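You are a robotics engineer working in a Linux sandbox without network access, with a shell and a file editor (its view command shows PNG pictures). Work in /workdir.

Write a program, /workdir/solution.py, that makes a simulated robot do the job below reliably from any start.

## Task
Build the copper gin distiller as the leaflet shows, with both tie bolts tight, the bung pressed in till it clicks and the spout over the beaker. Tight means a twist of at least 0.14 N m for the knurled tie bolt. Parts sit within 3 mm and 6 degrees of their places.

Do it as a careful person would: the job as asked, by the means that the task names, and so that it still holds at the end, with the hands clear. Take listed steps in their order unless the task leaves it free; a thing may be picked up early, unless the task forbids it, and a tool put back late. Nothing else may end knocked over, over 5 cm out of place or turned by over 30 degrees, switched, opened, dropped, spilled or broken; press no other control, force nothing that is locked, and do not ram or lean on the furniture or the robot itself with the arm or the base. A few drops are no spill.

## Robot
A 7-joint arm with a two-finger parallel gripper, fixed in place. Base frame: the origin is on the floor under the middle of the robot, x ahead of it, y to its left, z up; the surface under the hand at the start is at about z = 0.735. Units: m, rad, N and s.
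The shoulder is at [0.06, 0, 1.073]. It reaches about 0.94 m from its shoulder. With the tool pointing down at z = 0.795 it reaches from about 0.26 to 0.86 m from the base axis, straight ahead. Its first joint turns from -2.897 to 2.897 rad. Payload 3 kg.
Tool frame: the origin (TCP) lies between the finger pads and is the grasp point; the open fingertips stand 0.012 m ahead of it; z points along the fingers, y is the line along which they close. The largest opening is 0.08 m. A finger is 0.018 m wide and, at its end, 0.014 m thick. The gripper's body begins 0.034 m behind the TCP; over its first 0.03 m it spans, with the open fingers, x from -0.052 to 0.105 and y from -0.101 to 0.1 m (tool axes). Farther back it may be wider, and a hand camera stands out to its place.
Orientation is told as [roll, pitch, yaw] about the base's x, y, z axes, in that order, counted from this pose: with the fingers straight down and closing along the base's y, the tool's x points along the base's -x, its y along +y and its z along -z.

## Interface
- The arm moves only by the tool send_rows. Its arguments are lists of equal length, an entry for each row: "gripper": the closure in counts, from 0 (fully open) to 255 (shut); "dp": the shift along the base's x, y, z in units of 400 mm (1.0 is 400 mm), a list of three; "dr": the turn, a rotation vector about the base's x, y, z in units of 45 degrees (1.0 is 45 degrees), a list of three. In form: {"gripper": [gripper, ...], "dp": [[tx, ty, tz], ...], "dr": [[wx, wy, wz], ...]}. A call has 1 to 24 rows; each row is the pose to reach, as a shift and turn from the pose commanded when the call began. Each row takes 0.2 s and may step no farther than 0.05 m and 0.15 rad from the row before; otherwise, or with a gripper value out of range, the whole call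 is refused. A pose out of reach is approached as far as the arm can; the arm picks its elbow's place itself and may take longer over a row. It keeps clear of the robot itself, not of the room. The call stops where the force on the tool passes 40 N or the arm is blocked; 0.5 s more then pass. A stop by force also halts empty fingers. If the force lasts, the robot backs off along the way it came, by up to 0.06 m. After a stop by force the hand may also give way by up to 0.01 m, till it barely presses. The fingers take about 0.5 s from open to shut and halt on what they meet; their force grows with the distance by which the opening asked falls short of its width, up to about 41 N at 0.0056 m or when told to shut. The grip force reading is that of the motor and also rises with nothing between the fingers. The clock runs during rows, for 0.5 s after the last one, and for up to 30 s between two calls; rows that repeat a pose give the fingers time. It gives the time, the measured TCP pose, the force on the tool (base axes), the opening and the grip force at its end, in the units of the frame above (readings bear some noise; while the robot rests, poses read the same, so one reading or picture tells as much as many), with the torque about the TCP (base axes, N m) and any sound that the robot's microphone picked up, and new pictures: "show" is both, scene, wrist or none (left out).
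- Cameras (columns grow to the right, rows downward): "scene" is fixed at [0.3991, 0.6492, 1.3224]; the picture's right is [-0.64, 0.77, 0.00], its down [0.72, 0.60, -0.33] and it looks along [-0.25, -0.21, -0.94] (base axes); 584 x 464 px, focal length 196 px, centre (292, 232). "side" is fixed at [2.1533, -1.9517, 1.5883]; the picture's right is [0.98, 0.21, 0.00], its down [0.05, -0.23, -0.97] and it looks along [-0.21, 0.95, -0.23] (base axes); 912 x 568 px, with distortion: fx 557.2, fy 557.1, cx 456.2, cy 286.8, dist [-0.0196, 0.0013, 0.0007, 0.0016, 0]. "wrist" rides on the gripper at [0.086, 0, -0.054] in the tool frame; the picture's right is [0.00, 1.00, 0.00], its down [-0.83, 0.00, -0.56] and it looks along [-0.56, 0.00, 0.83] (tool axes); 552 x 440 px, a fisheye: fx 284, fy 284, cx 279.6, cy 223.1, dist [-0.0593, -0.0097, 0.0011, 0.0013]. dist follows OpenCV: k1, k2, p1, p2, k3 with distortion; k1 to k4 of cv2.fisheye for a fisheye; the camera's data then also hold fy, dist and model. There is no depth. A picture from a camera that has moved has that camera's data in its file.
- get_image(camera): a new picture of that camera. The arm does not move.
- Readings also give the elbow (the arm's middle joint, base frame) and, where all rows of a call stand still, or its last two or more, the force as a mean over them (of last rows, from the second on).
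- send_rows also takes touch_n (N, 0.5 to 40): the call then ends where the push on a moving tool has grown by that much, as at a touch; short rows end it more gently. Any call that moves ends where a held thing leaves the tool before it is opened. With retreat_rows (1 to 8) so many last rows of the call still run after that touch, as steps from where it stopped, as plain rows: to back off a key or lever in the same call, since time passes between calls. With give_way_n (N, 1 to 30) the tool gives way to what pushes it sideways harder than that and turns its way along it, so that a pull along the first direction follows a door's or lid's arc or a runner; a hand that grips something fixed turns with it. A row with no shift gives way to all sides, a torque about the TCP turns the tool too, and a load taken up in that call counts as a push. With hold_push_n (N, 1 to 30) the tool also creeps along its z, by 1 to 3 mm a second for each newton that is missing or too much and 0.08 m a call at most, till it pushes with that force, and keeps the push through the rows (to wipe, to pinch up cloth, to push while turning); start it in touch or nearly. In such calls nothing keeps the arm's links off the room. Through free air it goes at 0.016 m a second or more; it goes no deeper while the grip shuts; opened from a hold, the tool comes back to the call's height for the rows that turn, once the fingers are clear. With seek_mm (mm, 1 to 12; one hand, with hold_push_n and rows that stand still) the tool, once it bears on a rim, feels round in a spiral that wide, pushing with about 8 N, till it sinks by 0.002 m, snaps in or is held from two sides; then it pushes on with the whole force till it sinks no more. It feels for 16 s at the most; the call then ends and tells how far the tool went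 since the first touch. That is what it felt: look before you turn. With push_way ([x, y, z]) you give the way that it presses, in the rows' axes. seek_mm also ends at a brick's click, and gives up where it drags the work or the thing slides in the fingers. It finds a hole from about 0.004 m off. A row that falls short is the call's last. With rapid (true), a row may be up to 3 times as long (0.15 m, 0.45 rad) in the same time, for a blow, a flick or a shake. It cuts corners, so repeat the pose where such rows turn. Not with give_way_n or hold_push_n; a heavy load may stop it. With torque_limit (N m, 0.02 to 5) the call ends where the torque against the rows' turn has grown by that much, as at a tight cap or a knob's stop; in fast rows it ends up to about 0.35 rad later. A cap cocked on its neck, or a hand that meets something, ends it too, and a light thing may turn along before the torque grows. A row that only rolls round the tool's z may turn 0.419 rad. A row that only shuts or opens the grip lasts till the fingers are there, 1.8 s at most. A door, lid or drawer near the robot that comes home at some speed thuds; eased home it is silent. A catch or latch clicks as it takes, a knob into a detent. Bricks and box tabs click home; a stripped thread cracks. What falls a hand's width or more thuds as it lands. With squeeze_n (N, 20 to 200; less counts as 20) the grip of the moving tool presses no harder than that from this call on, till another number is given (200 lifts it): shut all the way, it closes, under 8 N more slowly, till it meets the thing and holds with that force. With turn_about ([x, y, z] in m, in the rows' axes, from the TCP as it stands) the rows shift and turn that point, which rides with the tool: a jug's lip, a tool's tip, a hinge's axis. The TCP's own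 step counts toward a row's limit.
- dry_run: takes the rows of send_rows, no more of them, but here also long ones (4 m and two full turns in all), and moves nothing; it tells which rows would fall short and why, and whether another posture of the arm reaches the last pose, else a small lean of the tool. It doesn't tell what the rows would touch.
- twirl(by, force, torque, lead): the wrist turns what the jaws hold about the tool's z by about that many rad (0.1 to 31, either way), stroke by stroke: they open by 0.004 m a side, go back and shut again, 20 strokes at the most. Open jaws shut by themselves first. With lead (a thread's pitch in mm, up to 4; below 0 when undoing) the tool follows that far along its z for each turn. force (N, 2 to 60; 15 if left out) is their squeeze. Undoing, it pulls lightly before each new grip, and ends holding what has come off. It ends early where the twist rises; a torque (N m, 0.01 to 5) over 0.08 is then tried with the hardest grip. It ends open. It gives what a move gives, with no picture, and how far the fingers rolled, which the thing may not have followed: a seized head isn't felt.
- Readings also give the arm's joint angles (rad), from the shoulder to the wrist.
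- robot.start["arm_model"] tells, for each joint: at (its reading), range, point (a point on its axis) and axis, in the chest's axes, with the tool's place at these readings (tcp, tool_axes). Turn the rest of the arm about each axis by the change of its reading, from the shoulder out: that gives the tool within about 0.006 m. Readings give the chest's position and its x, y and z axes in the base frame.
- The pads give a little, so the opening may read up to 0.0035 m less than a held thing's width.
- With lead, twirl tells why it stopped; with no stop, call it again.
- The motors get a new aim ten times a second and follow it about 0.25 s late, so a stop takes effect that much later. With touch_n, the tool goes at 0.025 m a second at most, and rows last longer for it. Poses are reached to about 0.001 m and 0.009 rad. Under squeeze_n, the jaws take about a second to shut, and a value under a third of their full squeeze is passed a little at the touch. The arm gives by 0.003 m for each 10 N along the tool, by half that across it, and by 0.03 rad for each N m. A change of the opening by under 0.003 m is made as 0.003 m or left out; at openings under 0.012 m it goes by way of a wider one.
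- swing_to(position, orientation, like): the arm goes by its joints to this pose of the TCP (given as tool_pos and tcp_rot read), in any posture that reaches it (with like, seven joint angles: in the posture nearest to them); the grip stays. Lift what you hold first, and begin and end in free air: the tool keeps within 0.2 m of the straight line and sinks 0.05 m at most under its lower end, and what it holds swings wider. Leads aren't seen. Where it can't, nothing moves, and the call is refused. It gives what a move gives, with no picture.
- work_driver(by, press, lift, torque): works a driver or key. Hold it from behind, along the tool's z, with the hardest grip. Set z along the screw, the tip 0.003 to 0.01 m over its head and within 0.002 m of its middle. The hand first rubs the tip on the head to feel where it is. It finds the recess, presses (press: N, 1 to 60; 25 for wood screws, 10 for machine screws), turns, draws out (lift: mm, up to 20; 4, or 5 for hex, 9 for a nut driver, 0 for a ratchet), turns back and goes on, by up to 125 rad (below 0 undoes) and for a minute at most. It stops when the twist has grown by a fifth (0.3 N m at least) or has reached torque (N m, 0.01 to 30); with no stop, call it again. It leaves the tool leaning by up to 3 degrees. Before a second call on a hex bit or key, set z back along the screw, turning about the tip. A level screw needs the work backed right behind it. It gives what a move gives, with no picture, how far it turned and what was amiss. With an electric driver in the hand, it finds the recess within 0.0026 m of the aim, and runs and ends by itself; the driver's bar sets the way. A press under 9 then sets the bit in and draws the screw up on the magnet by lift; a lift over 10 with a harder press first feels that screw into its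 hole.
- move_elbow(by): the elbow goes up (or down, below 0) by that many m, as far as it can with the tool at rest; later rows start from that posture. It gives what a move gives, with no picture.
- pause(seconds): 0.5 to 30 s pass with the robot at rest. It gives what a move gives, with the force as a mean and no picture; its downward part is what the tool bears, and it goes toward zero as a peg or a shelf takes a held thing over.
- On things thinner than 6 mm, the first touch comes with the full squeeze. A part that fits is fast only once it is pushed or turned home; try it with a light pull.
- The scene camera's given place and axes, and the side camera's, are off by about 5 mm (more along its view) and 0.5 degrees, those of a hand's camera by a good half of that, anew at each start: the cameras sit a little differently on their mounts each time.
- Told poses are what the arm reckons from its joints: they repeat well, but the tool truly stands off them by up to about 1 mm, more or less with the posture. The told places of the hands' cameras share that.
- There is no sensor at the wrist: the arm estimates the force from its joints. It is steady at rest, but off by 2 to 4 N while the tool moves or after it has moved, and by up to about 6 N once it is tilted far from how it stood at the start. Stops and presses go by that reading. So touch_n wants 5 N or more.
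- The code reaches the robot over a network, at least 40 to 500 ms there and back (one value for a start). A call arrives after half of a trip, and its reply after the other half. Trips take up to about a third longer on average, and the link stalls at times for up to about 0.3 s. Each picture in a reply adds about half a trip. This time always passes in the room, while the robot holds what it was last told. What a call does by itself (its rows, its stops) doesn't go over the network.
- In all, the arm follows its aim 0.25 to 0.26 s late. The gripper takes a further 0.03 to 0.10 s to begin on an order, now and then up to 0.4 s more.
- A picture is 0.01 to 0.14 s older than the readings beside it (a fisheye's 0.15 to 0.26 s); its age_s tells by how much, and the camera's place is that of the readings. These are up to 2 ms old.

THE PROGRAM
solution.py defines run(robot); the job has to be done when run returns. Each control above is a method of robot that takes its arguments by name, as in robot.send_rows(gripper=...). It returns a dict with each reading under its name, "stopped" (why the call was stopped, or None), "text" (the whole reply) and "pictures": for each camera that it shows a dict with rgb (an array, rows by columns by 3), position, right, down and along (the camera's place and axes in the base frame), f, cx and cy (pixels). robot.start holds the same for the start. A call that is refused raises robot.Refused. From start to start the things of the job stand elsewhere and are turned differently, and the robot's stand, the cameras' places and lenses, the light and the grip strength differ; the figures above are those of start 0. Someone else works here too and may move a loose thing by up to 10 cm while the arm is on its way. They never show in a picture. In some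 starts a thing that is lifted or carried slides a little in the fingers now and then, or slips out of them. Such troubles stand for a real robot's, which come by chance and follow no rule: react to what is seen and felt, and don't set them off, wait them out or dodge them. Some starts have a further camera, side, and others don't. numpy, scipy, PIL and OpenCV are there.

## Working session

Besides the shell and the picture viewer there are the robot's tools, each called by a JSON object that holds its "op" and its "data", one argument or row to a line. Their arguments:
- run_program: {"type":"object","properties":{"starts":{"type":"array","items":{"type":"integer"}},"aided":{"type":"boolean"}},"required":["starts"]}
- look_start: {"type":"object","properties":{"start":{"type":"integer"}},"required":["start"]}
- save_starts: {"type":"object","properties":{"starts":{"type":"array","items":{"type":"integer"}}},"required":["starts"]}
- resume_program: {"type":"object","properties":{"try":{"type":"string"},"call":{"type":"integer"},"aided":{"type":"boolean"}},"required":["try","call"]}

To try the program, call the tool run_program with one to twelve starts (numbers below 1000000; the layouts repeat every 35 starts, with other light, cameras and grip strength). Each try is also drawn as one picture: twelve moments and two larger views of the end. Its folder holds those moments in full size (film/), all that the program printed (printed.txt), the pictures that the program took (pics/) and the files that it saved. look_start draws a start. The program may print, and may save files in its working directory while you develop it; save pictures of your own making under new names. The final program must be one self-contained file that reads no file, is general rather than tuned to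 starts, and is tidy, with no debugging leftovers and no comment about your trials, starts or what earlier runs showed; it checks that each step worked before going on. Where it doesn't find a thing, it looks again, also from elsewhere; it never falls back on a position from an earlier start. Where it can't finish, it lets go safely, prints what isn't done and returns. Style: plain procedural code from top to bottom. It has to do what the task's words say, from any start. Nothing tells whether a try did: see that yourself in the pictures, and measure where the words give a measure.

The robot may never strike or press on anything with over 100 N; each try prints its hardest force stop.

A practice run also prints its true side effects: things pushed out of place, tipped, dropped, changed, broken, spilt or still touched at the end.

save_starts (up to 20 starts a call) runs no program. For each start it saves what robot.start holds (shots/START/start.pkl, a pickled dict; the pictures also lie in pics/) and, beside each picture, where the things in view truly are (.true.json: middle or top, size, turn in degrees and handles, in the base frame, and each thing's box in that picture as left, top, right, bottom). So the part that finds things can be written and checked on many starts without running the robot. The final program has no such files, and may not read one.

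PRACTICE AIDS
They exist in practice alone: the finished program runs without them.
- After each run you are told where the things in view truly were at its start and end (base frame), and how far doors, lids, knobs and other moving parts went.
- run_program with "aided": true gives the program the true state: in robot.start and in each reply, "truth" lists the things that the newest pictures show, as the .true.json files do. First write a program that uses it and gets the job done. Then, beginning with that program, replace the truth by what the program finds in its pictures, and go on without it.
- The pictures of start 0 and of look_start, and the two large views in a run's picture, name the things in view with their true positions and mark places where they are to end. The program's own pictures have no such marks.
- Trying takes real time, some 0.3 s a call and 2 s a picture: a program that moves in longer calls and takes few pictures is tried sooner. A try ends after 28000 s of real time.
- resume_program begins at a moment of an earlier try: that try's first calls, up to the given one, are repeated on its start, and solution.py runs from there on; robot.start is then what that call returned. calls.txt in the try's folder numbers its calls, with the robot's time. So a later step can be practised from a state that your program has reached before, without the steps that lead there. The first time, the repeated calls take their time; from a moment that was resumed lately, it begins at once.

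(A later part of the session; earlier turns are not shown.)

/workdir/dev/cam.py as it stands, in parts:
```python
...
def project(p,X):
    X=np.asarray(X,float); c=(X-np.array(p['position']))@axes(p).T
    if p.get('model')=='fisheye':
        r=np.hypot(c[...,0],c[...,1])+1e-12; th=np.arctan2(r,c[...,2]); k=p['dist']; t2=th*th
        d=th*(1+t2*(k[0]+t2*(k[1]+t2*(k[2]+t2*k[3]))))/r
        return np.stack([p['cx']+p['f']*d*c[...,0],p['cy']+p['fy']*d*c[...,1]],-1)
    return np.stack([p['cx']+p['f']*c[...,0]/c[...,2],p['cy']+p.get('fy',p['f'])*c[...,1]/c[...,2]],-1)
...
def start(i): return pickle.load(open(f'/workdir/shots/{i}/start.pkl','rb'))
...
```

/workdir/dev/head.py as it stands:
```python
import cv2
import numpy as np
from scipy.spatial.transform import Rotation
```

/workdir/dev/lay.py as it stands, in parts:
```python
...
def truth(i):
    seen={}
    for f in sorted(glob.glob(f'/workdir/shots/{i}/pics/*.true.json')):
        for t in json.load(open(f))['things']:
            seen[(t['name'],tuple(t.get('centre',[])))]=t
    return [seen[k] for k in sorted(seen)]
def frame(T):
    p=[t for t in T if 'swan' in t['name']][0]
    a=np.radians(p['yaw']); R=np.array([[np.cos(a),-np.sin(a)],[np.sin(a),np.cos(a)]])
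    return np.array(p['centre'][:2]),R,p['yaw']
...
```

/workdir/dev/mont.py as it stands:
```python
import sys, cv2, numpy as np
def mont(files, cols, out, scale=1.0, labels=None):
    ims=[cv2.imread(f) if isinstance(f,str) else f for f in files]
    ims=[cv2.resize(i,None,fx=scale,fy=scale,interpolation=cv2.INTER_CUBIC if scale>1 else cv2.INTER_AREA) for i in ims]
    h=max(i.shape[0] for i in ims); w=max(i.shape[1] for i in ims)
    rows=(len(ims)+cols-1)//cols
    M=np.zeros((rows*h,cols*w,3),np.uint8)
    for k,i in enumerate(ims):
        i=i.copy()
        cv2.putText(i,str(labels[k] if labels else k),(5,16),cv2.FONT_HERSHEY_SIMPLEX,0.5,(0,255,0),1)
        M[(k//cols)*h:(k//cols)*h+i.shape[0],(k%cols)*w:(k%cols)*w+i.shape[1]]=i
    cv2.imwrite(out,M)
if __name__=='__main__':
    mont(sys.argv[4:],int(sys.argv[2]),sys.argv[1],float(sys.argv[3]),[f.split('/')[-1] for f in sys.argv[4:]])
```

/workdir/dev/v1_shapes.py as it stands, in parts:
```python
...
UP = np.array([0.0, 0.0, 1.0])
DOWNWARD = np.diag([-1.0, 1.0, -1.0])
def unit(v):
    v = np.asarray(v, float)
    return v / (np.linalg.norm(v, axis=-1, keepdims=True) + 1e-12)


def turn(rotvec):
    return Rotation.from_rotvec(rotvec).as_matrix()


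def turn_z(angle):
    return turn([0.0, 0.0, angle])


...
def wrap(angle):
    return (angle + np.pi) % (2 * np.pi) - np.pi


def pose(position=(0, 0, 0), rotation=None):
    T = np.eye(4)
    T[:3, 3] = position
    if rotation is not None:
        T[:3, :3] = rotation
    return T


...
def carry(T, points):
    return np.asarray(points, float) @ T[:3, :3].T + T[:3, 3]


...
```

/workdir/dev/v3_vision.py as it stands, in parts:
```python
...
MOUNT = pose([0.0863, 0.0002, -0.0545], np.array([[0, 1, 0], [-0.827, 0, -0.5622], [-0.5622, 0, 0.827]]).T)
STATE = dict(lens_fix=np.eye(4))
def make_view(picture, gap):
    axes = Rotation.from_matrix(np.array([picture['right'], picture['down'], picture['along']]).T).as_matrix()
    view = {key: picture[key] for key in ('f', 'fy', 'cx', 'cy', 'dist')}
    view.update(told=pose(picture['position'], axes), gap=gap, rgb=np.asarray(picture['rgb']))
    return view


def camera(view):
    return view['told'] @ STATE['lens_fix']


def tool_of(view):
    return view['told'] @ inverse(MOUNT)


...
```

View /workdir/start0/pics/000_scene.png

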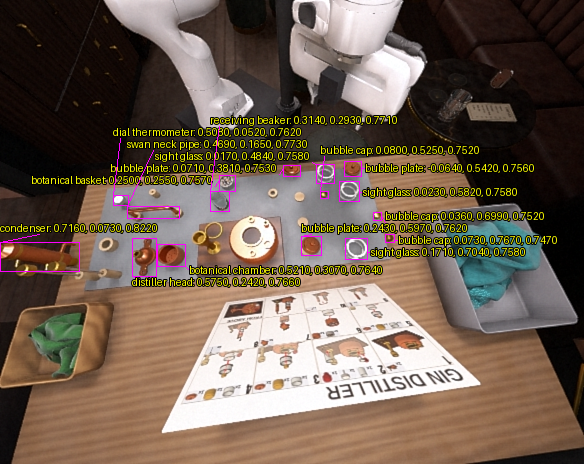

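View /workdir/start0/pics/000_wrist.png

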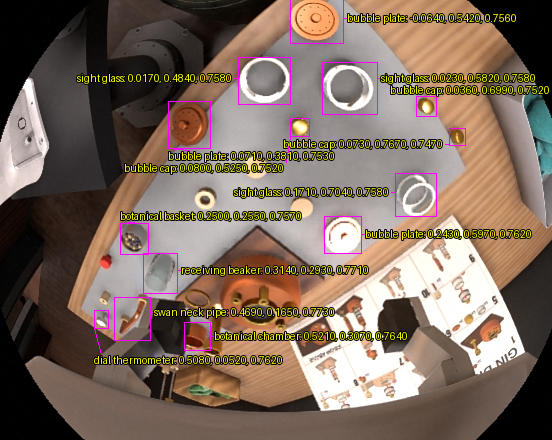

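```bash
cd /workdir; ls runs runs/004_start4 runs/004_start4/pics runs/005_start4/pics runs/006_start12/pics shots/0 shots/0/pics; cat shots/0/pics/000_scene.true.json | head -60
```

```text
runs:
002_start1
004_start4
005_start4
006_start12

runs/004_start4:
calls.txt
film
film.png
pics
printed.txt
solution.py

runs/004_start4/pics:
000_scene.json
000_scene.png
000_side.json
000_side.png
000_wrist.json
000_wrist.png
001_scene.json
001_scene.png
001_wrist.json
001_wrist.png
002_wrist.json
002_wrist.png
003_wrist.json
003_wrist.png
004_wrist.json
004_wrist.png
006_wrist.json
006_wrist.png
007_wrist.json
007_wrist.png
008_wrist.json
008_wrist.png
010_wrist.json
010_wrist.png
011_wrist.json
011_wrist.png
012_wrist.json
012_wrist.png
014_wrist.json
014_wrist.png
015_wrist.json
015_wrist.png
016_wrist.json
016_wrist.png
019_wrist.json
019_wrist.png
020_wrist.json
020_wrist.png
022_wrist.json
022_wrist.png
023_wrist.json
023_wrist.png
024_wrist.json
024_wrist.png
026_wrist.json
026_wrist.png
027_wrist.json
027_wrist.png
028_wrist.json
028_wrist.png
030_wrist.json
030_wrist.png
031_wrist.json
031_wrist.png

runs/005_start4/pics:
000_scene.json
000_scene.png
000_side.json
000_side.png
000_wrist.json
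000_wrist.png
003_wrist.json
003_wrist.png
007_wrist.json
007_wrist.png
011_wrist.json
011_wrist.png
015_wrist.json
015_wrist.png
019_wrist.json
019_wrist.png
022_wrist.json
022_wrist.png
026_wrist.json
026_wrist.png
030_wrist.json
030_wrist.png
034_wrist.json
034_wrist.png
038_wrist.json
038_wrist.png
042_wrist.json
042_wrist.png
046_wrist.json
046_wrist.png
050_wrist.json
050_wrist.png
054_wrist.json
054_wrist.png
058_wrist.json
058_wrist.png
062_wrist.json
062_wrist.png
066_wrist.json
066_wrist.png
070_wrist.json
070_wrist.png
074_wrist.json
074_wrist.png
077_wrist.json
077_wrist.png
081_wrist.json
081_wrist.png
085_wrist.json
085_wrist.png
089_wrist.json
089_wrist.png
092_wrist.json
092_wrist.png

runs/006_start12/pics:
000_scene.json
000_scene.png
000_side.json
000_side.png
000_wrist.json
000_wrist.png
002_scene.json
002_scene.png
004_scene.json
004_scene.png
007_scene.json
007_scene.png
009_scene.json
009_scene.png
011_wrist.json
011_wrist.png
014_wrist.json
014_wrist.png
018_scene.json
018_scene.png
018_wrist.json
018_wrist.png
020_scene.json
020_scene.png
029_wrist.json
029_wrist.png
032_wrist.json
032_wrist.png
036_scene.json
036_scene.png
036_wrist.json
036_wrist.png
038_scene.json
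038_scene.png
046_wrist.json
046_wrist.png
049_wrist.json
049_wrist.png
053_scene.json
053_scene.png
053_wrist.json
053_wrist.png
055_scene.json
055_scene.png
064_wrist.json
064_wrist.png
066_wrist.json
066_wrist.png
070_scene.json
070_scene.png
070_wrist.json
070_wrist.png
072_scene.json
072_scene.png
080_wrist.json
080_wrist.png
083_wrist.json
083_wrist.png
087_scene.json
087_scene.png
087_wrist.json
087_wrist.png
089_scene.json
089_scene.png
097_wrist.json
097_wrist.png
100_wrist.json
100_wrist.png
104_scene.json
104_scene.png
104_wrist.json
104_wrist.png
106_scene.json
106_scene.png
114_wrist.json
114_wrist.png
116_wrist.json
116_wrist.png
120_scene.json
120_scene.png
120_wrist.json
120_wrist.png
128_wrist.json
128_wrist.png
130_wrist.json
130_wrist.png
134_scene.json
134_scene.png
134_wrist.json
134_wrist.png
142_wrist.json
142_wrist.png
144_wrist.json
144_wrist.png
147_scene.json
147_scene.png
147_wrist.json
147_wrist.png
149_scene.json
149_scene.png
156_wrist.json
156_wrist.png
159_wrist.json
159_wrist.png
162_scene.json
162_scene.png
162_wrist.json
162_wrist.png

shots/0:
pics
start.pkl

shots/0/pics:
000_scene.json
000_scene.png
000_scene.true.json
000_side.json
000_side.png
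000_side.true.json
000_wrist.json
000_wrist.png
000_wrist.true.json
{"time_s": 0.0, "things": [{"name": "bubble plate", "centre": [0.243, 0.597, 0.762], "size": [0.058, 0.058, 0.024], "yaw": -120.0, "tilt": 17, "foot_top_z": [0.739, 0.784], "box": [301, 236, 321, 255]}, {"name": "bubble cap", "centre": [0.036, 0.699, 0.752], "size": [0.022, 0.022, 0.016], "yaw": 97.0, "tilt": 0, "foot_top_z": [0.744, 0.759], "box": [373, 212, 381, 220]}, {"name": "sight glass", "centre": [0.017, 0.484, 0.758], "size": [0.055, 0.055, 0.028], "yaw": 54.0, "tilt": 0, "foot_top_z": [0.744, 0.772], "box": [316, 164, 334, 183]}, {"name": "bubble plate", "centre": [-0.064, 0.542, 0.756], "size": [0.058, 0.058, 0.024], "yaw": 139.0, "tilt": 0, "foot_top_z": [0.744, 0.767], "box": [344, 161, 361, 176]}, {"name": "bubble cap", "centre": [0.073, 0.767, 0.747], "size": [0.022, 0.022, 0.016], "yaw": 97.0, "tilt": 27, "foot_top_z": [0.733, 0.761], "box": [385, 234, 394, 242]}, {"name": "sight glass", "centre": [0.171, 0.704, 0.758], "size": [0.055, 0.055, 0.028], "yaw": -53.0, "tilt": 0, "foot_top_z": [0.744, 0.772], "box": [345, 238, 367, 259]}, {"name": "bubble plate", "centre": [0.071, 0.381, 0.753], "size": [0.058, 0.058, 0.024], "yaw": -17.0, "tilt": 20, "foot_top_z": [0.729, 0.778], "box": [283, 165, 300, 176]}, {"name": "bubble cap", "centre": [0.08, 0.525, 0.752], "size": [0.022, 0.022, 0.016], "yaw": -45.0, "tilt": 0, "foot_top_z": [0.744, 0.759], "box": [320, 191, 328, 198]}, {"name": "sight glass", "centre": [0.023, 0.582, 0.758], "size": [0.055, 0.055, 0.028], "yaw": -45.0, "tilt": 0, "foot_top_z": [0.744, 0.772], "box": [339, 181, 359, 201]}, {"name": "botanical chamber", "centre": [0.521, 0.307, 0.764], "size": [0.058, 0.058, 0.04], "yaw": 53.0, "tilt": 0, "foot_top_z": [0.744, 0.784], "box":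 [157, 244, 185, 266]}, {"name": "botanical basket", "centre": [0.25, 0.255, 0.757], "size": [0.044, 0.044, 0.026], "yaw": -133.0, "tilt": 0, "foot_top_z": [0.744, 0.77], "box": [219, 175, 235, 191]}, {"name": "distiller head", "centre": [0.575, 0.242, 0.766], "size": [0.058, 0.113, 0.044], "yaw": -45.0, "tilt": 0, "foot_top_z": [0.744, 0.788], "box": [132, 238, 156, 276]}, {"name": "condenser", "centre": [0.716, 0.073, 0.822], "size": [0.038, 0.091, 0.174], "yaw": -38.0, "tilt": 0, "foot_top_z": [0.735, 0.909], "box": [0, 242, 79, 271]}, {"name": "swan neck pipe", "centre": [0.469, 0.165, 0.773], "size": [0.138, 0.012, 0.058], "yaw": -45.0, "tilt": 0, "foot_top_z": [0.744, 0.802], "box": [127, 206, 179, 218]}, {"name": "dial thermometer", "centre": [0.508, 0.052, 0.762], "size": [0.03, 0.03, 0.036], "yaw": 135.0, "tilt": 0, "foot_top_z": [0.744, 0.78], "box": [113, 195, 128, 205]}, {"name": "receiving beaker", "centre": [0.314, 0.293, 0.771], "size": [0.042, 0.042, 0.055], "yaw": -44.0, "tilt": 0, "foot_top_z": [0.744, 0.799], "box": [210, 191, 229, 211]}]}
```

```bash
cd /workdir/dev; python mont.py m1.png 3 1.0 ../runs/004_start4/pics/0{19,20,22,23,24,26,27,28,30}_wrist.png; python mont.py m2.png 3 1.0 ../runs/006_start12/pics/{018,036,053,070,087,104,120,134,147}_wrist.png
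```

```text
(no output)
```

View /workdir/dev/m1.png

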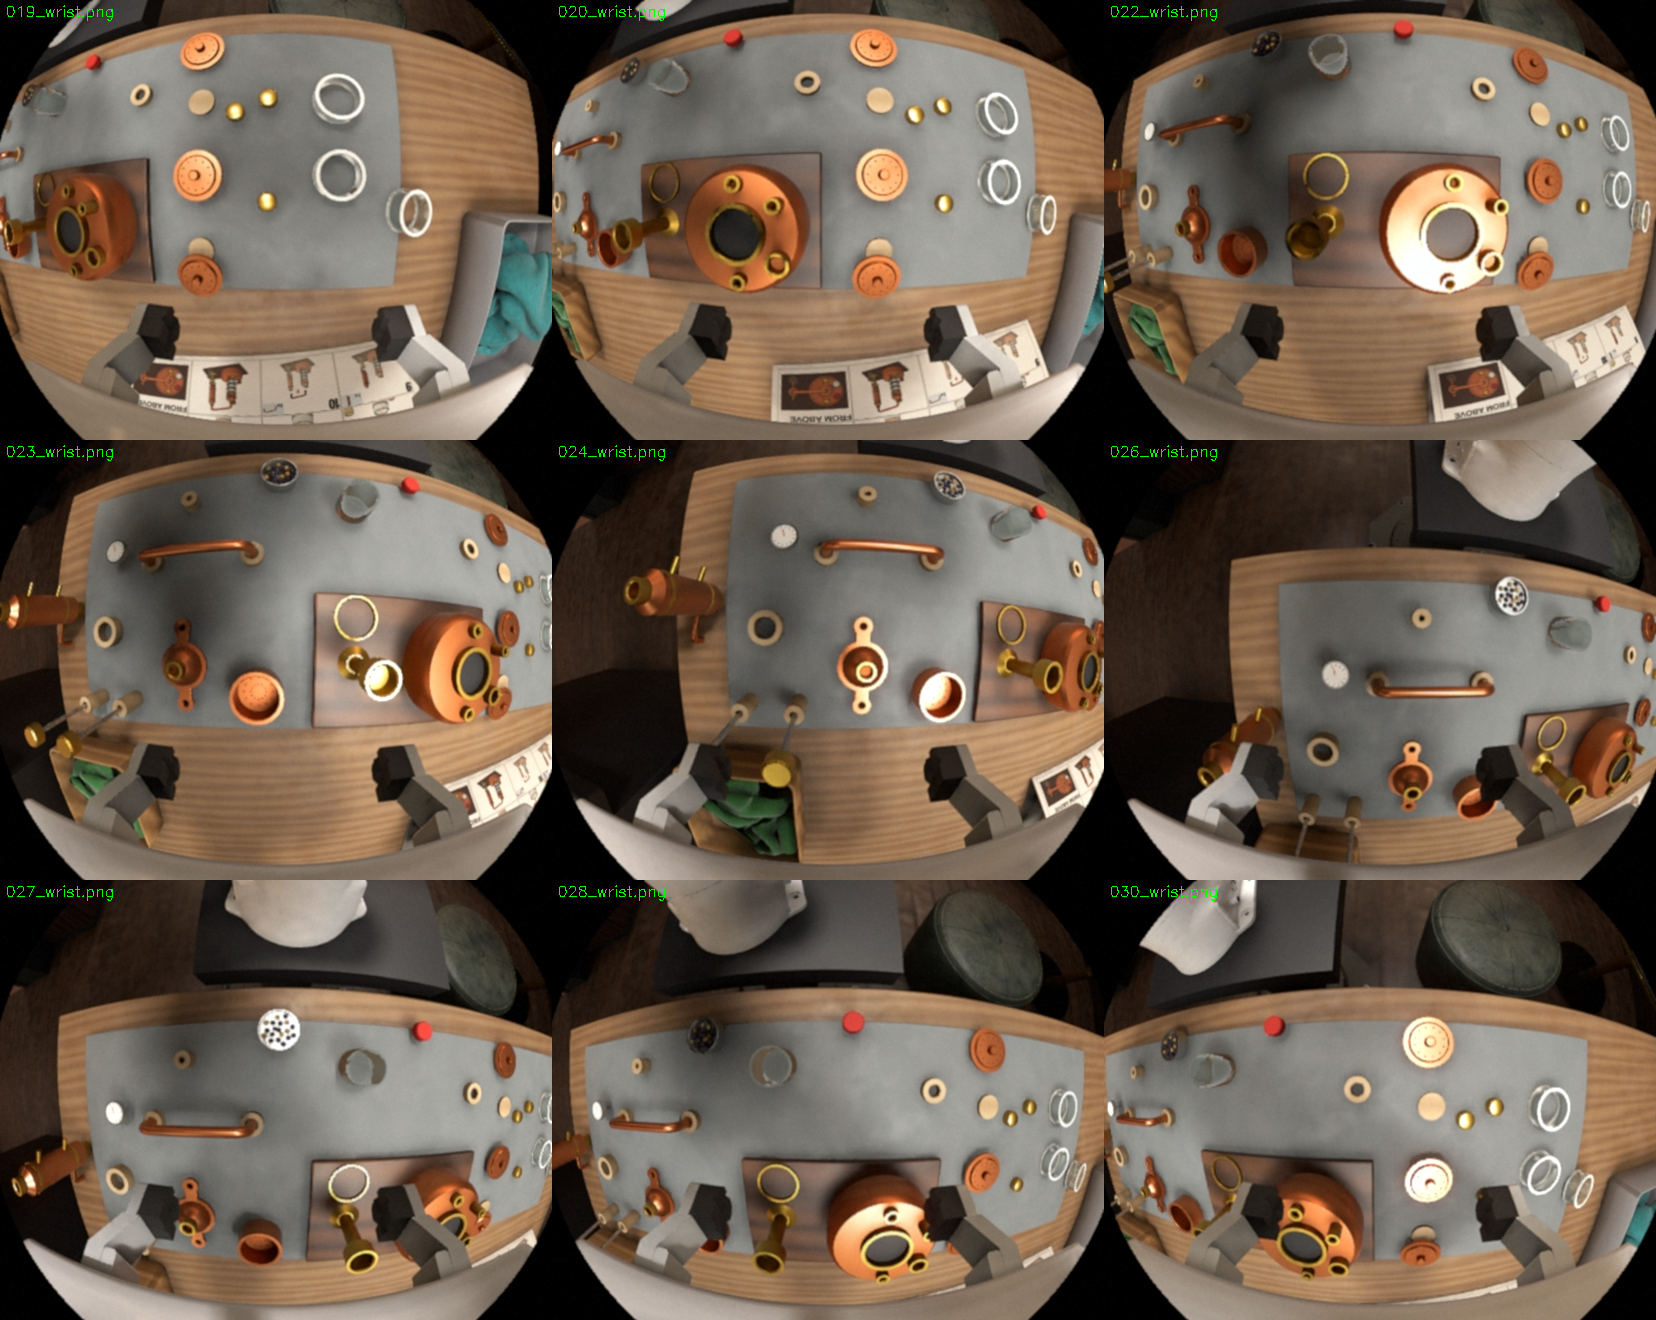

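View /workdir/dev/m2.png

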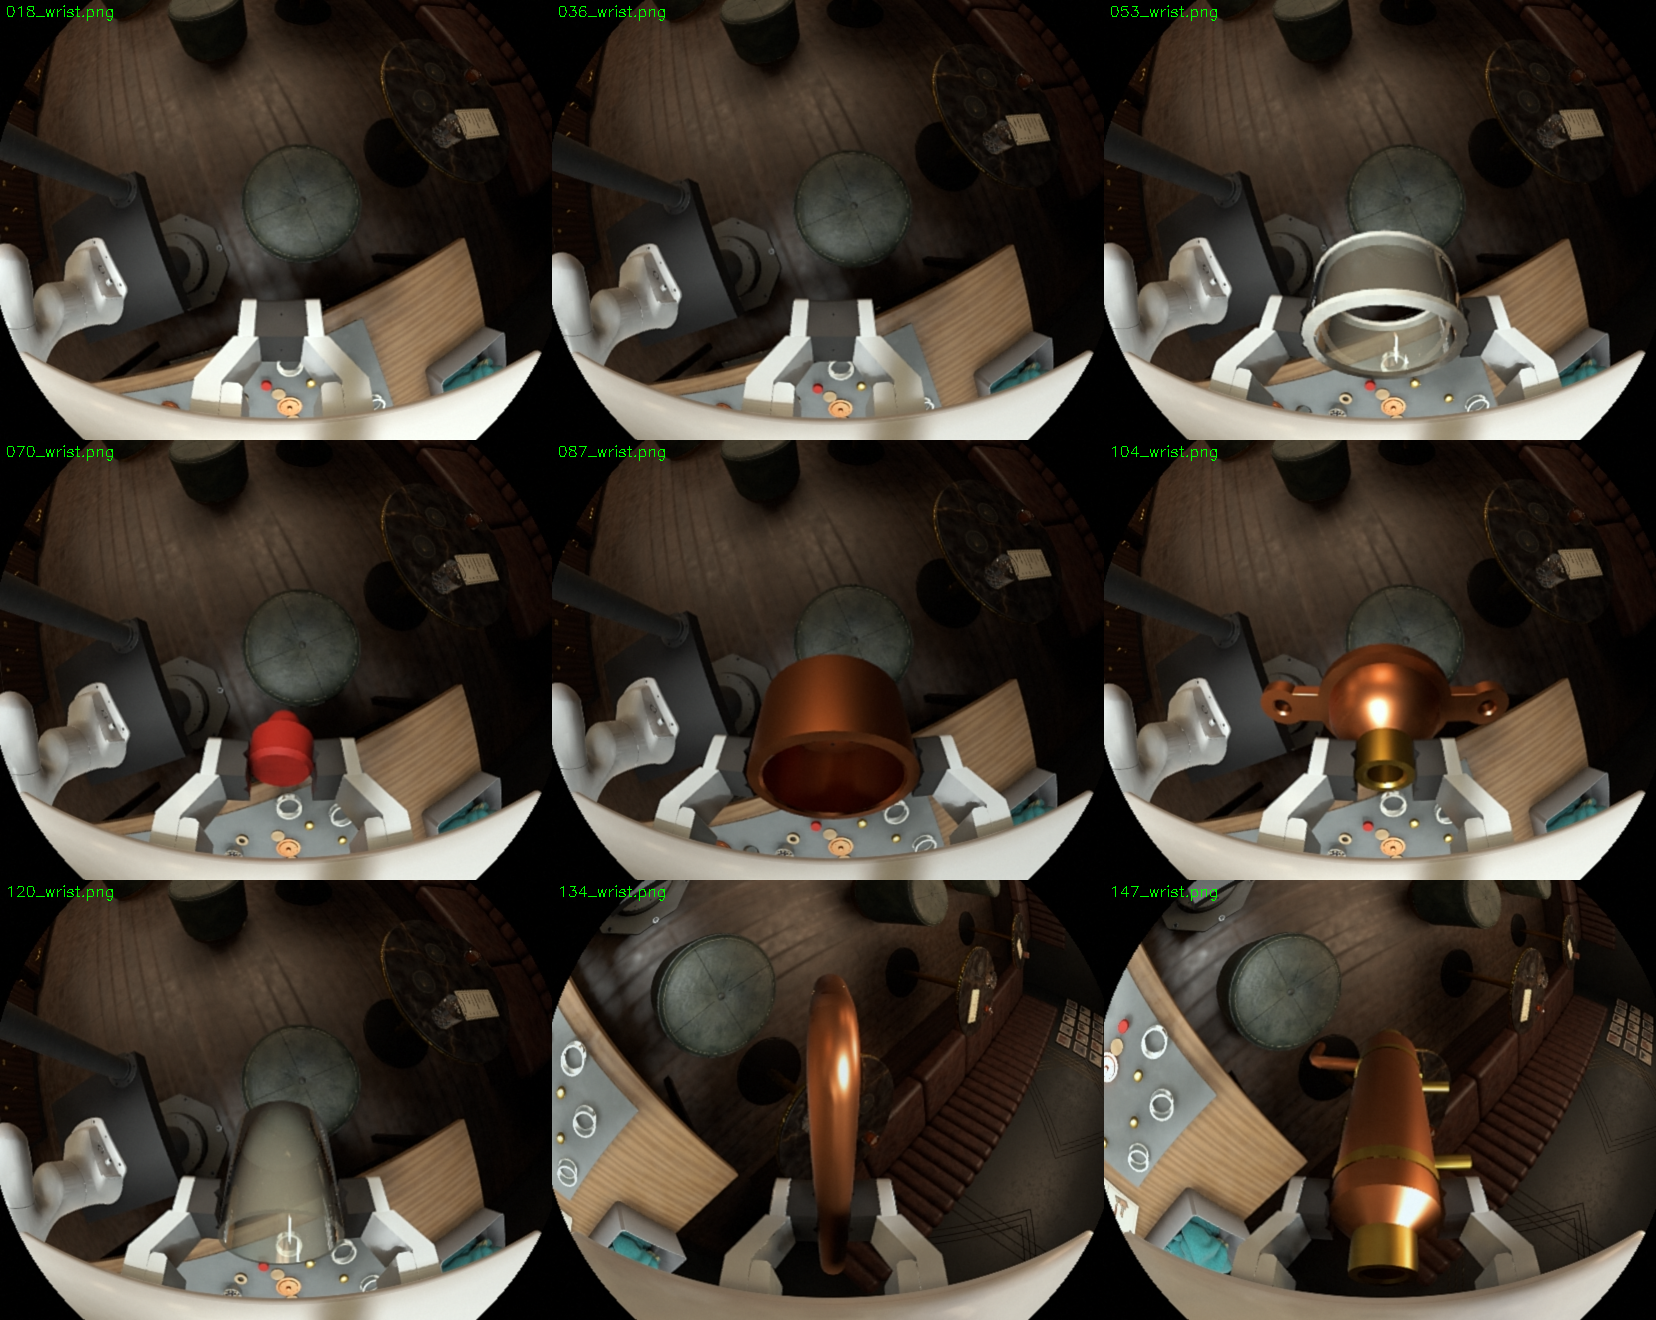

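```bash
cd /workdir/dev; cat > tmp.py <<'E'
from cam import *; from lay import *; from mont import mont
np.set_printoptions(suppress=True,linewidth=160)
for i in (0,4):
    s=start(i); m=s['arm_model']
    for k in m: print(k,np.array(m[k]).tolist() if not isinstance(m[k],str) else m[k])
    print(s['chest position'],s['chest axes'])
ims=[]
for i in range(35):
    s=start(i); T=truth(i); o,R,y=frame(T)
    xs=np.arange(-1.15,0.55,0.004); ys=np.arange(0.8,-0.3,-0.004)
    G=np.stack(np.meshgrid(xs,ys),-1)@R.T+o
    X=np.concatenate([G,np.full(G.shape[:2]+(1,),0.74)],-1)
    p=s['pictures']['scene']; uv=project(p,X).astype(np.float32)
    im=cv2.remap(p['rgb'][...,::-1].copy(),uv[...,0],uv[...,1],cv2.INTER_LINEAR)
    ims.append(im)
mont(ims[:20],4,'m1.png'); mont(ims[20:],4,'m2.png',labels=list(range(20,35)))
E
python tmp.py
```

```text
at [1.22697, -0.10716, 0.29967, 2.27085, 0.03683, 0.97424, 1.50238]
range [[-2.86234, 2.86234], [-1.72788, 1.72788], [-2.86234, 2.86234], [0.10472, 3.03687], [-2.86234, 2.86234], [-0.57596, 3.12414], [-3.64774, 2.07694]]
point [[0.06, 0.0, 0.0], [0.06, 0.0, 0.0], [0.0486, -0.0318, 0.3142], [0.0521, 0.0502, 0.3226], [0.0734, 0.4134, 0.1748], [0.0734, 0.4134, 0.1748], [0.0794, 0.5012, 0.0678]]
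axis [[0.0, 0.0, 1.0], [-0.9415, 0.3371, 0.0], [-0.0361, -0.1007, 0.9943], [-0.9985, 0.0457, -0.0316], [0.0556, 0.825, -0.5624], [-0.9978, 0.0665, -0.0011], [0.001, -0.0007, -1.0]]
slides [False, False, False, False, False, False, False]
tcp [0.0795, 0.5011, -0.0322]
tool_axes [[-1.0, -0.0018, -0.001], [-0.0018, 1.0, -0.0008], [0.001, -0.0007, -1.0]]
[0.0, -0.0001, 1.073] [[1.0, -0.0002, 0.0], [0.0002, 1.0, 0.0], [0.0, 0.0, 1.0]]
at [0.55187, -0.47281, -0.00192, 2.57017, -0.00122, 1.04423, 0.55083]
range [[-2.86234, 2.86234], [-1.72788, 1.72788], [-2.86234, 2.86234], [0.10472, 3.03687], [-2.86234, 2.86234], [-0.57596, 3.12414], [-3.64774, 2.07694]]
point [[0.06, 0.0, 0.0], [0.06, 0.0, 0.0], [-0.0626, -0.0755, 0.2813], [0.0001, -0.0371, 0.3189], [0.3183, 0.1583, 0.1972], [0.3183, 0.1583, 0.1972], [0.3933, 0.2043, 0.0902]]
axis [[0.0, 0.0, 1.0], [-0.5243, 0.8515, 0.0], [-0.3878, -0.2388, 0.8903], [-0.5229, 0.8524, 0.0009], [0.7367, 0.4524, -0.5025], [-0.5234, 0.8521, -0.0002], [0.0001, -0.0001, -1.0]]
slides [False, False, False, False, False, False, False]
tcp [0.3934, 0.2043, -0.0098]
tool_axes [[-1.0, 0.0001, -0.0001], [0.0001, 1.0, -0.0001], [0.0001, -0.0001, -1.0]]
[-0.0001, -0.0, 1.073] [[1.0, 0.0, 0.0], [0.0, 1.0, 0.0], [0.0, 0.0, 1.0]]
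```

View /workdir/dev/m1.png

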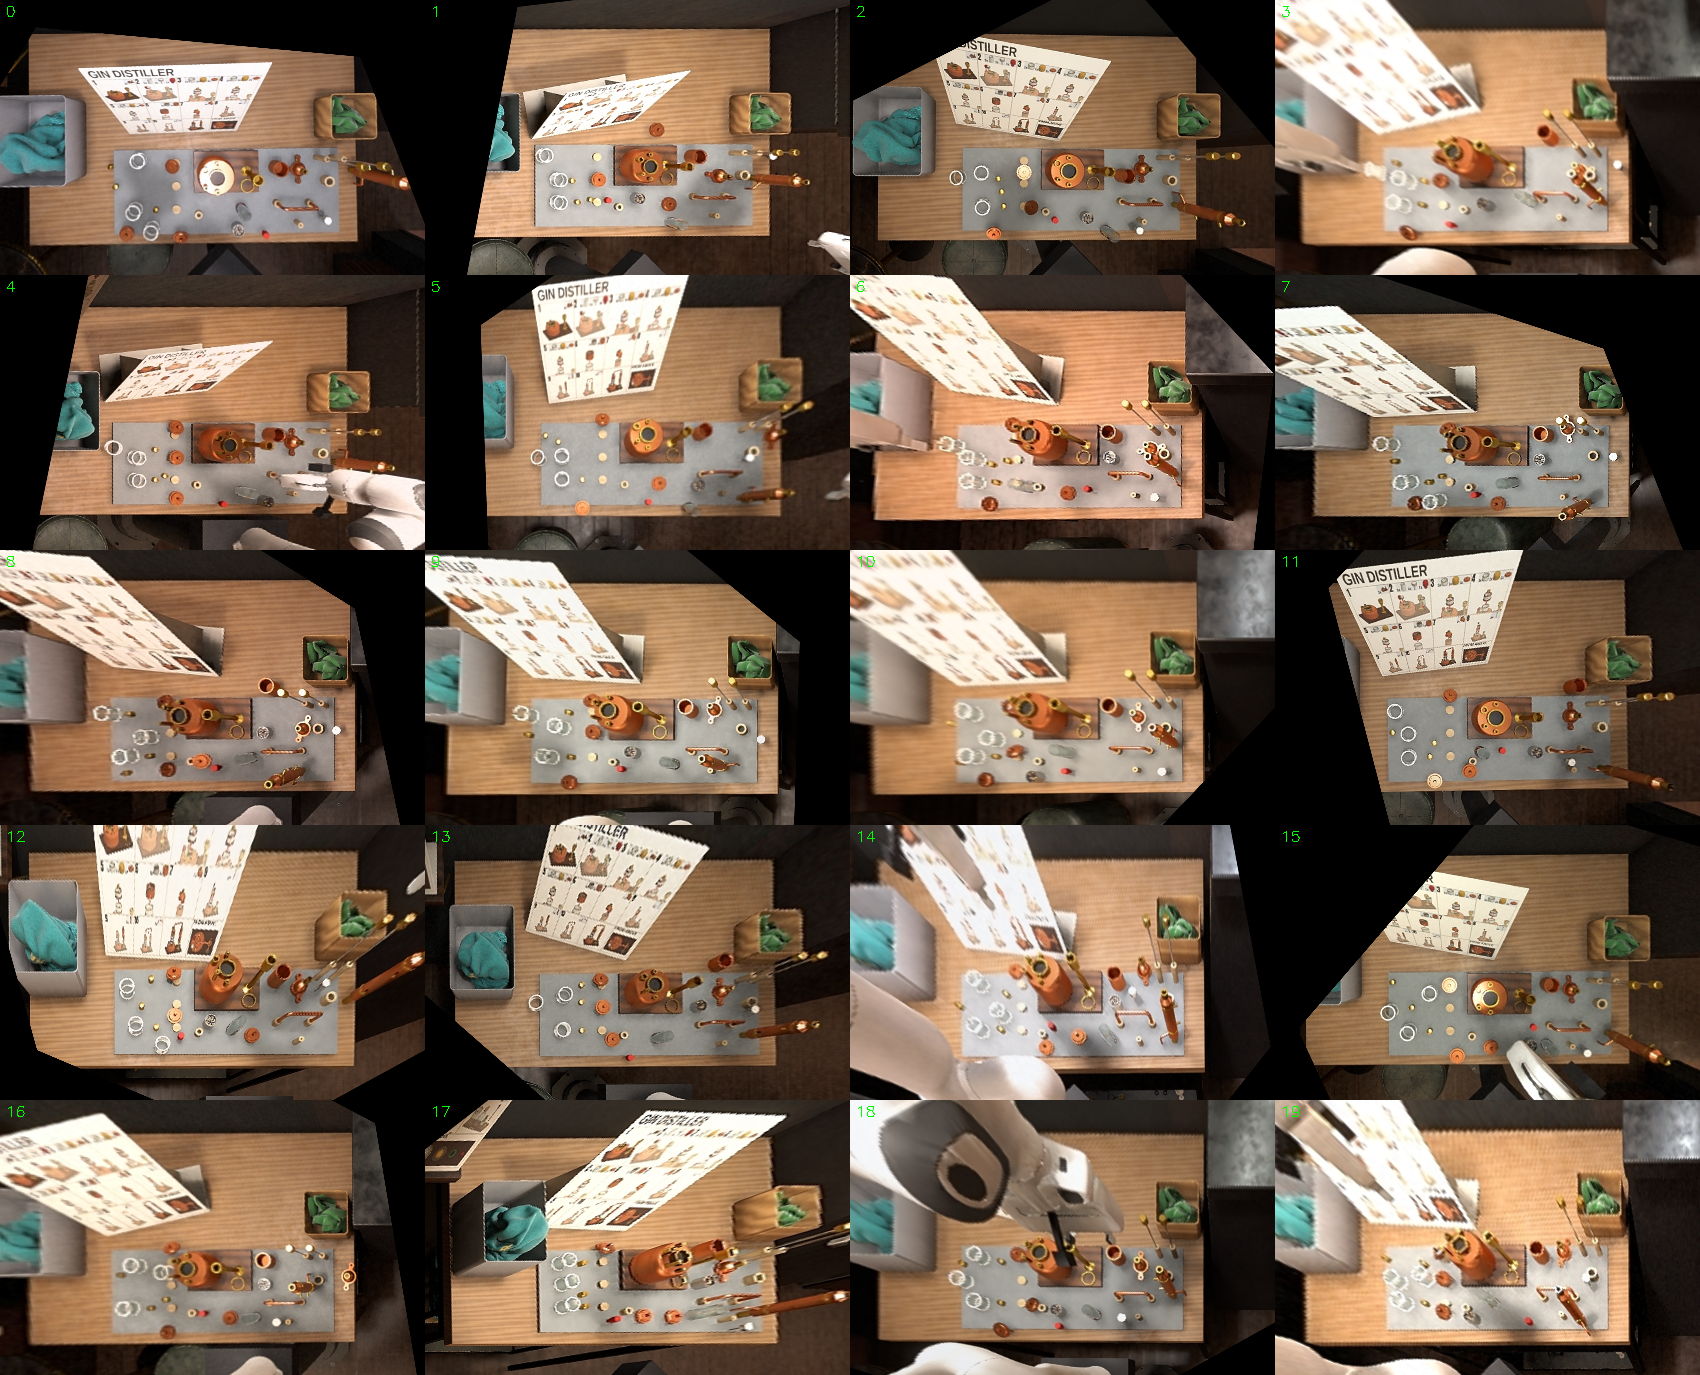

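```bash
cd /workdir/dev; cat > m1_arm.py <<'E'

# ---------------------------------------------------------------- the arm

ARM = {}


def learn_arm(start):
    model = start['arm_model']
    chest = pose(start['chest position'], np.array(start['chest axes']).T)
    tool = pose(model['tcp'], Rotation.from_matrix(np.array(model['tool_axes']).T).as_matrix())
    ARM.update(at=np.array(model['at']), limits=np.array(model['range']), tool=chest @ tool,
               points=carry(chest, model['point']), axes=unit(model['axis']) @ chest[:3, :3].T)


def arm_frames(q):
    """For rows of joint angles: the tool's poses, and the points and axes of the joints."""
    spins = turn((ARM['axes'] * (q - ARM['at'])[..., None]).reshape(-1, 3)).reshape(-1, 7, 3, 3)
    T = np.tile(np.eye(4), (len(q), 1, 1))
    points, axes = np.zeros((2, len(q), 7, 3))
    for i, point in enumerate(ARM['points']):
        points[:, i], axes[:, i] = T[:, :3, :3] @ point + T[:, :3, 3], T[:, :3, :3] @ ARM['axes'][i]
        T[:, :3, :3] = T[:, :3, :3] @ spins[:, i]
        T[:, :3, 3] = points[:, i] - T[:, :3, :3] @ point
    return T @ ARM['tool'], points, axes


def postures(goals, near=None):
    """Elbow-up joint angles for tool poses, and how awkward each is (infinite where it is out of reach)."""
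    goals = np.asarray(goals)
    bearing = np.arctan2(goals[:, 1, 3], goals[:, 0, 3] - ARM['points'][0, 0])
    roll = wrap(bearing - np.arctan2(-goals[:, 0, 1], goals[:, 1, 1]) + 0.785) - 0.785
    q = np.tile([0, 0.3, 0.05, 2.0, 0, 0.9, 0], (len(goals), 1))
    q[:, 0], q[:, 6] = bearing, roll
    if near is not None:
        q[:] = near
    rest, stiff = q * (near is not None), np.array([0, 0, 0.006, 0, 0.001, 0, 0])
    low, high = ARM['limits'][:, 0] + 0.08, ARM['limits'][:, 1] - 0.08
    high[3] -= 0.15
    low[3] += 0.2
    for _ in range(40):
        tools, points, axes = arm_frames(q)
        twist = Rotation.from_matrix(goals[:, :3, :3] @ tools[:, :3, :3].transpose(0, 2, 1)).as_rotvec()
        miss = np.hstack([goals[:, :3, 3] - tools[:, :3, 3], 0.3 * twist])
        J = np.concatenate([np.cross(axes, tools[:, None, :3, 3] - points), 0.3 * axes], 2)
        excess = np.clip(q, low, high) - q
        damping = 3e-4 + stiff ** 2 + (excess != 0)
        pull = (J @ miss[..., None])[..., 0] + stiff ** 2 * (rest - q) + excess
        step = np.linalg.solve(J @ J.transpose(0, 2, 1) + damping[:, None] * np.eye(7), pull[..., None])[..., 0]
        q += step / np.maximum(1, np.abs(step).max(1, keepdims=True) / 0.35)
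    cramped = np.maximum(0, 0.25 - np.minimum(q - low, high - q))
    awkward = 1.5 * q[:, 2] ** 2 + 0.3 * q[:, 4] ** 2 + 12 * (cramped ** 2).sum(1)
    return q, np.where(np.linalg.norm(miss, axis=1) < 0.001, awkward, np.inf)


def note(reply):
    rotation = Rotation.from_euler('xyz', reply['tcp_rot']).as_matrix() @ DOWNWARD
    STATE.update(tool=pose(reply['tool_pos'], rotation), gap=reply['finger_gap'], q=np.array(reply['joint angles']))
    return reply


def counts(opening):
    return int(np.clip(round(255 * (1 - opening / 0.08)), 0, 255))


def move(robot, goal, stride=0.04, rest=0, **options):
    """Take the tool straight to the goal; the reply tells whether something stopped it."""
    while True:
        shift = goal[:3, 3] - STATE['tool'][:3, 3]
        twist = Rotation.from_matrix(goal[:3, :3] @ STATE['tool'][:3, :3].T).as_rotvec()
        rows = int(max(np.linalg.norm(shift) / stride, np.linalg.norm(twist) / 0.14)) + 1
        shares = np.minimum(1, np.arange(1, rows + rest + 1) / rows)[:24, None]
        reply = note(robot.send_rows(gripper=[STATE['grip']] * len(shares), dp=(shares * shift / 0.4).tolist(),
                                     dr=(shares * twist / (np.pi / 4)).tolist(), **options))
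        if reply['stopped'] or rows <= 24 or 'out of reach' in reply['text']:
            return reply


def set_jaws(robot, opening, rows=1, **options):
    STATE['grip'] = counts(opening)
    return note(robot.send_rows(gripper=[STATE['grip']] * rows, dp=[[0, 0, 0]] * rows, dr=[[0, 0, 0]] * rows, **options))


def swing(robot, goal, q):
    angles = Rotation.from_matrix(goal[:3, :3] @ DOWNWARD).as_euler('xyz')
    return note(robot.swing_to(position=goal[:3, 3].tolist(), orientation=angles.tolist(), like=q.tolist()))


def snap(robot):
    return make_view(robot.get_image(camera='wrist')['pictures']['wrist'], STATE['gap'])


def leaning(yaw, lean):
    """The tool's axes when it is turned by yaw and leans about its closing line, the fingers away from the camera."""
    return turn_z(yaw) @ turn([0.0, -lean, 0.0]) @ DOWNWARD
E
cat > ex4.py <<'E'
import pickle
def run(robot):
    learn_arm(robot.start); note(robot.start); STATE['grip']=0
    tr={}
    def keep(r):
        for t in r.get('truth',[]) if isinstance(r.get('truth'),list) else r.get('truth',{}).get('things',[]): tr[(t['name'],tuple(t['centre']))]=t
    keep(robot.start)
    out=[]
    def shot(tag,goals,pref=None):
        q,c=postures(goals)
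        c=c+(0 if pref is None else pref)+0.1*np.abs(q-STATE['q']).max(1)
        k=c.argmin()
        if not np.isfinite(c[k]): print('none',tag); return
        try: r=swing(robot,goals[k],q[k])
        except robot.Refused as e: print(tag,'refused',e); return
        r2=robot.get_image(camera='wrist'); keep(r2)
        p=r2['pictures']['wrist']
        print(tag,r['t'],r2.get('t'),p.get('age_s'),r['stopped'],(1000*(STATE['tool'][:3,3]-goals[k][:3,3])).round(1),q[k].round(2),(STATE['q']-q[k]).round(2),(1000*(tool_of(make_view(p,0.08))[:3,3]-STATE['tool'][:3,3])).round(1))
        out.append((tag,{k:v for k,v in p.items() if k!='rgb'},STATE['q']))
    up=STATE['tool'].copy(); up[2,3]=1.13; move(robot,up)
    az=[-0.95,0,0.95]
    if STATE['q'][0]>0: az=az[::-1]
    for a in az: shot('over',[pose([0.06+0.42*np.cos(a),0.42*np.sin(a),1.13],leaning(a,-0.15))])
    p=[t for t in tr.values() if 'swan' in t['name']][0]
    yaw=np.radians(p['yaw']); B=pose([*p['centre'][:2],0.744],turn_z(yaw))@pose([-0.305,0.125,0])
    def aimed(target,R,dist,up=0.15):
        d=R@MOUNT[:3,:3]@np.array([0,-np.sin(up),np.cos(up)])
        return pose(target-dist*d-R@MOUNT[:3,3],R)
    t=carry(B,[0.03,0,0.08]); b=np.arctan2(t[1],t[0]-0.06)
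    for dy,lean in ((-1.5,-0.3),(0,0.15),(0,-0.5),(1.5,0.0),(3.0,-0.25)):
        shot('calib',[aimed(t,leaning(b+dy,lean),0.21)])
    for k in range(8):
        eye=carry(B,[-0.36+0.12*k,(-0.15,0.02)[k%2],0.32])
        G=[];pref=[]
        for dy in np.arange(-0.6,0.61,0.2):
            for lean in np.arange(-0.8,0.1,0.1):
              for dz in (0,0.04,0.08):
                R=leaning(yaw+np.pi/2+dy,lean); G.append(pose(eye+dz*UP-R@MOUNT[:3,3],R)); pref.append(dy**2+6*(lean-(-0.15,-0.5)[k%2])**2+10*dz)
        shot('survey',np.array(G),np.array(pref))
    pickle.dump(dict(views=out,truth=list(tr.values()),B=B),open('data.pkl','wb'))
E
cat head.py v1_shapes.py v2_kit.py v3_vision.py m1_arm.py ex4.py > ../solution.py
cat > tmp.py <<'E'
exec(open('../solution.py').read())
import cam,time
np.set_printoptions(suppress=True,linewidth=160)
learn_arm(cam.start(0))
for z in (0.755,0.80,0.9,1.0,1.15):
  for lean in (0,-0.3,-0.6,0.3):
    rs=np.arange(0.2,0.96,0.04)
    t=time.time();q,c=postures([pose([r,0.001,z],leaning(0,lean)) for r in rs])
    print(z,lean,' '.join('%4.1f'%v if np.isfinite(v) else '   -' for v in c),round(time.time()-t,3))
print('        ',' '.join('%4.2f'%r for r in rs))
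print(postures([pose([r,0.001,0.755],leaning(0,0)) for r in rs])[0].round(2))
E
python tmp.py
```

```text
0.755 0    -    -  2.7  1.7  1.3  0.9  0.4  0.0  0.0  0.0  0.0  0.0  0.0  0.0  0.0  0.0  0.0    -    - 0.014
0.755 -0.3    -    -    -  2.6  0.7  0.2  0.0  0.0  0.0  0.0  0.0  0.0  0.0  0.0  0.0    -    -    -    - 0.013
0.755 -0.6    -  3.3    -  0.3  0.0  0.0  0.0  0.0  0.0  0.0  0.0  0.0  0.0  0.0    -    -    -    -    - 0.013
0.755 0.3    -    -    -    -    -    -  1.9  0.5  0.1  0.0  0.0  0.0  0.0  0.0  0.0  0.0  0.0  0.0    - 0.012
0.8 0    -    -  3.3    -    -    -  0.5  0.1  0.0  0.0  0.0  0.0  0.0  0.0  0.0  0.0  0.0    -    - 0.012
0.8 -0.3    -    -    -    -    -  0.2  0.0  0.0  0.0  0.0  0.0  0.0  0.0  0.0  0.0  0.1    -    -    - 0.012
0.8 -0.6    -    -    -  0.4  0.0  0.0  0.0  0.0  0.0  0.0  0.0  0.0  0.0  0.0    -    -    -    -    - 0.012
0.8 0.3    -    -    -    -    -    -  2.4  0.6  0.2  0.0  0.0  0.0  0.0  0.0  0.0  0.0  0.0  0.0    - 0.013
0.9 0    -    -    -    -    -  3.9  0.6  0.1  0.0  0.0  0.0  0.0  0.0  0.0  0.0  0.0  0.0    -    - 0.013
0.9 -0.3    -    -    -  5.0    -  0.2  0.0  0.0  0.0  0.0  0.0  0.0  0.0  0.0  0.0  0.1    -    -    - 0.013
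0.9 -0.6    -    -    -  0.4  0.0  0.0  0.0  0.0  0.0  0.0  0.0  0.0  0.0  0.0    -    -    -    -    - 0.013
0.9 0.3    -    -    -    -    -    -    -    -  0.3  0.0  0.0  0.0  0.0  0.0  0.0  0.0  0.0  0.0  0.0 0.013
1.0 0    -    -    -    -  2.9    -  0.2  0.0  0.0  0.0  0.0  0.0  0.0  0.0  0.0  0.0  0.0    -    - 0.013
1.0 -0.3    -    -    -    -  0.3  0.0  0.0  0.0  0.0  0.0  0.0  0.0  0.0  0.0  0.0    -    -    -    - 0.013
1.0 -0.6    -  2.4  0.5  0.1  0.0  0.0  0.0  0.0  0.0  0.0  0.0  0.0  0.0  0.3    -    -    -    -    - 0.014
1.0 0.3    -    -    -    -    -    -  2.8  0.7  0.2  0.0  0.0  0.0  0.0  0.0  0.0  0.0  0.0  0.0    - 0.013
1.15 0  0.8  0.6  0.3  0.1  0.0  0.0  0.0  0.0  0.0  0.0  0.0  0.0  0.0  0.0  0.0  0.0    -    -    - 0.013
1.15 -0.3  0.2  0.1  0.0  0.0  0.0  0.0  0.0  0.0  0.0  0.0  0.0  0.0  0.0  0.0    -    -    -    -    - 0.015
1.15 -0.6  0.0  0.0  0.0  0.0  0.0  0.0  0.0  0.0  0.0  0.0  0.0  0.0    -    -    -    -    -    -    - 0.016
1.15 0.3    -    -    -  1.1  0.6  0.3  0.1  0.0  0.0  0.0  0.0  0.0  0.0  0.0  0.0  0.0  0.0  0.2    - 0.016
         0.20 0.24 0.28 0.32 0.36 0.40 0.44 0.48 0.52 0.56 0.60 0.64 0.68 0.72 0.76 0.80 0.84 0.88 0.92
[[ 0.15  0.39  0.03  2.81  2.78 -0.   -2.61]
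 [ 0.16  0.33  0.01  2.81  2.78 -0.01 -2.61]
 [-0.29  0.33 -0.02  2.81 -2.25 -0.01  1.95]
 [-0.26  0.33 -0.07  2.81 -1.78 -0.02  1.46]
 [-0.35  0.33  0.06  2.81 -1.32  0.02  1.02]
 [-0.16  0.33  0.01  2.81 -0.63  0.01  0.48]
 [-0.01  0.36  0.    2.73 -0.02  0.06  0.02]
 [-0.01  0.4   0.01  2.61 -0.02  0.13  0.02]
 [-0.01  0.45  0.01  2.48 -0.01  0.21  0.01]
 [-0.01  0.51  0.01  2.35 -0.01  0.28  0.01]
 [-0.    0.58  0.01  2.21 -0.01  0.36  0.01]
 [-0.    0.65  0.01  2.06 -0.01  0.43  0.01]
 [-0.    0.72  0.01  1.9  -0.01  0.52  0.01]
 [-0.    0.81  0.01  1.73 -0.01  0.6   0.01]
 [-0.    0.91  0.    1.52 -0.01  0.7   0.  ]
 [-0.    1.04  0.    1.28 -0.    0.82  0.  ]
 [ 0.    1.22  0.    0.92 -0.    0.99  0.  ]
 [ 0.    1.51  0.    0.39 -0.    1.23  0.  ]
 [ 0.    1.51  0.    0.39 -0.    1.21  0.  ]]
```

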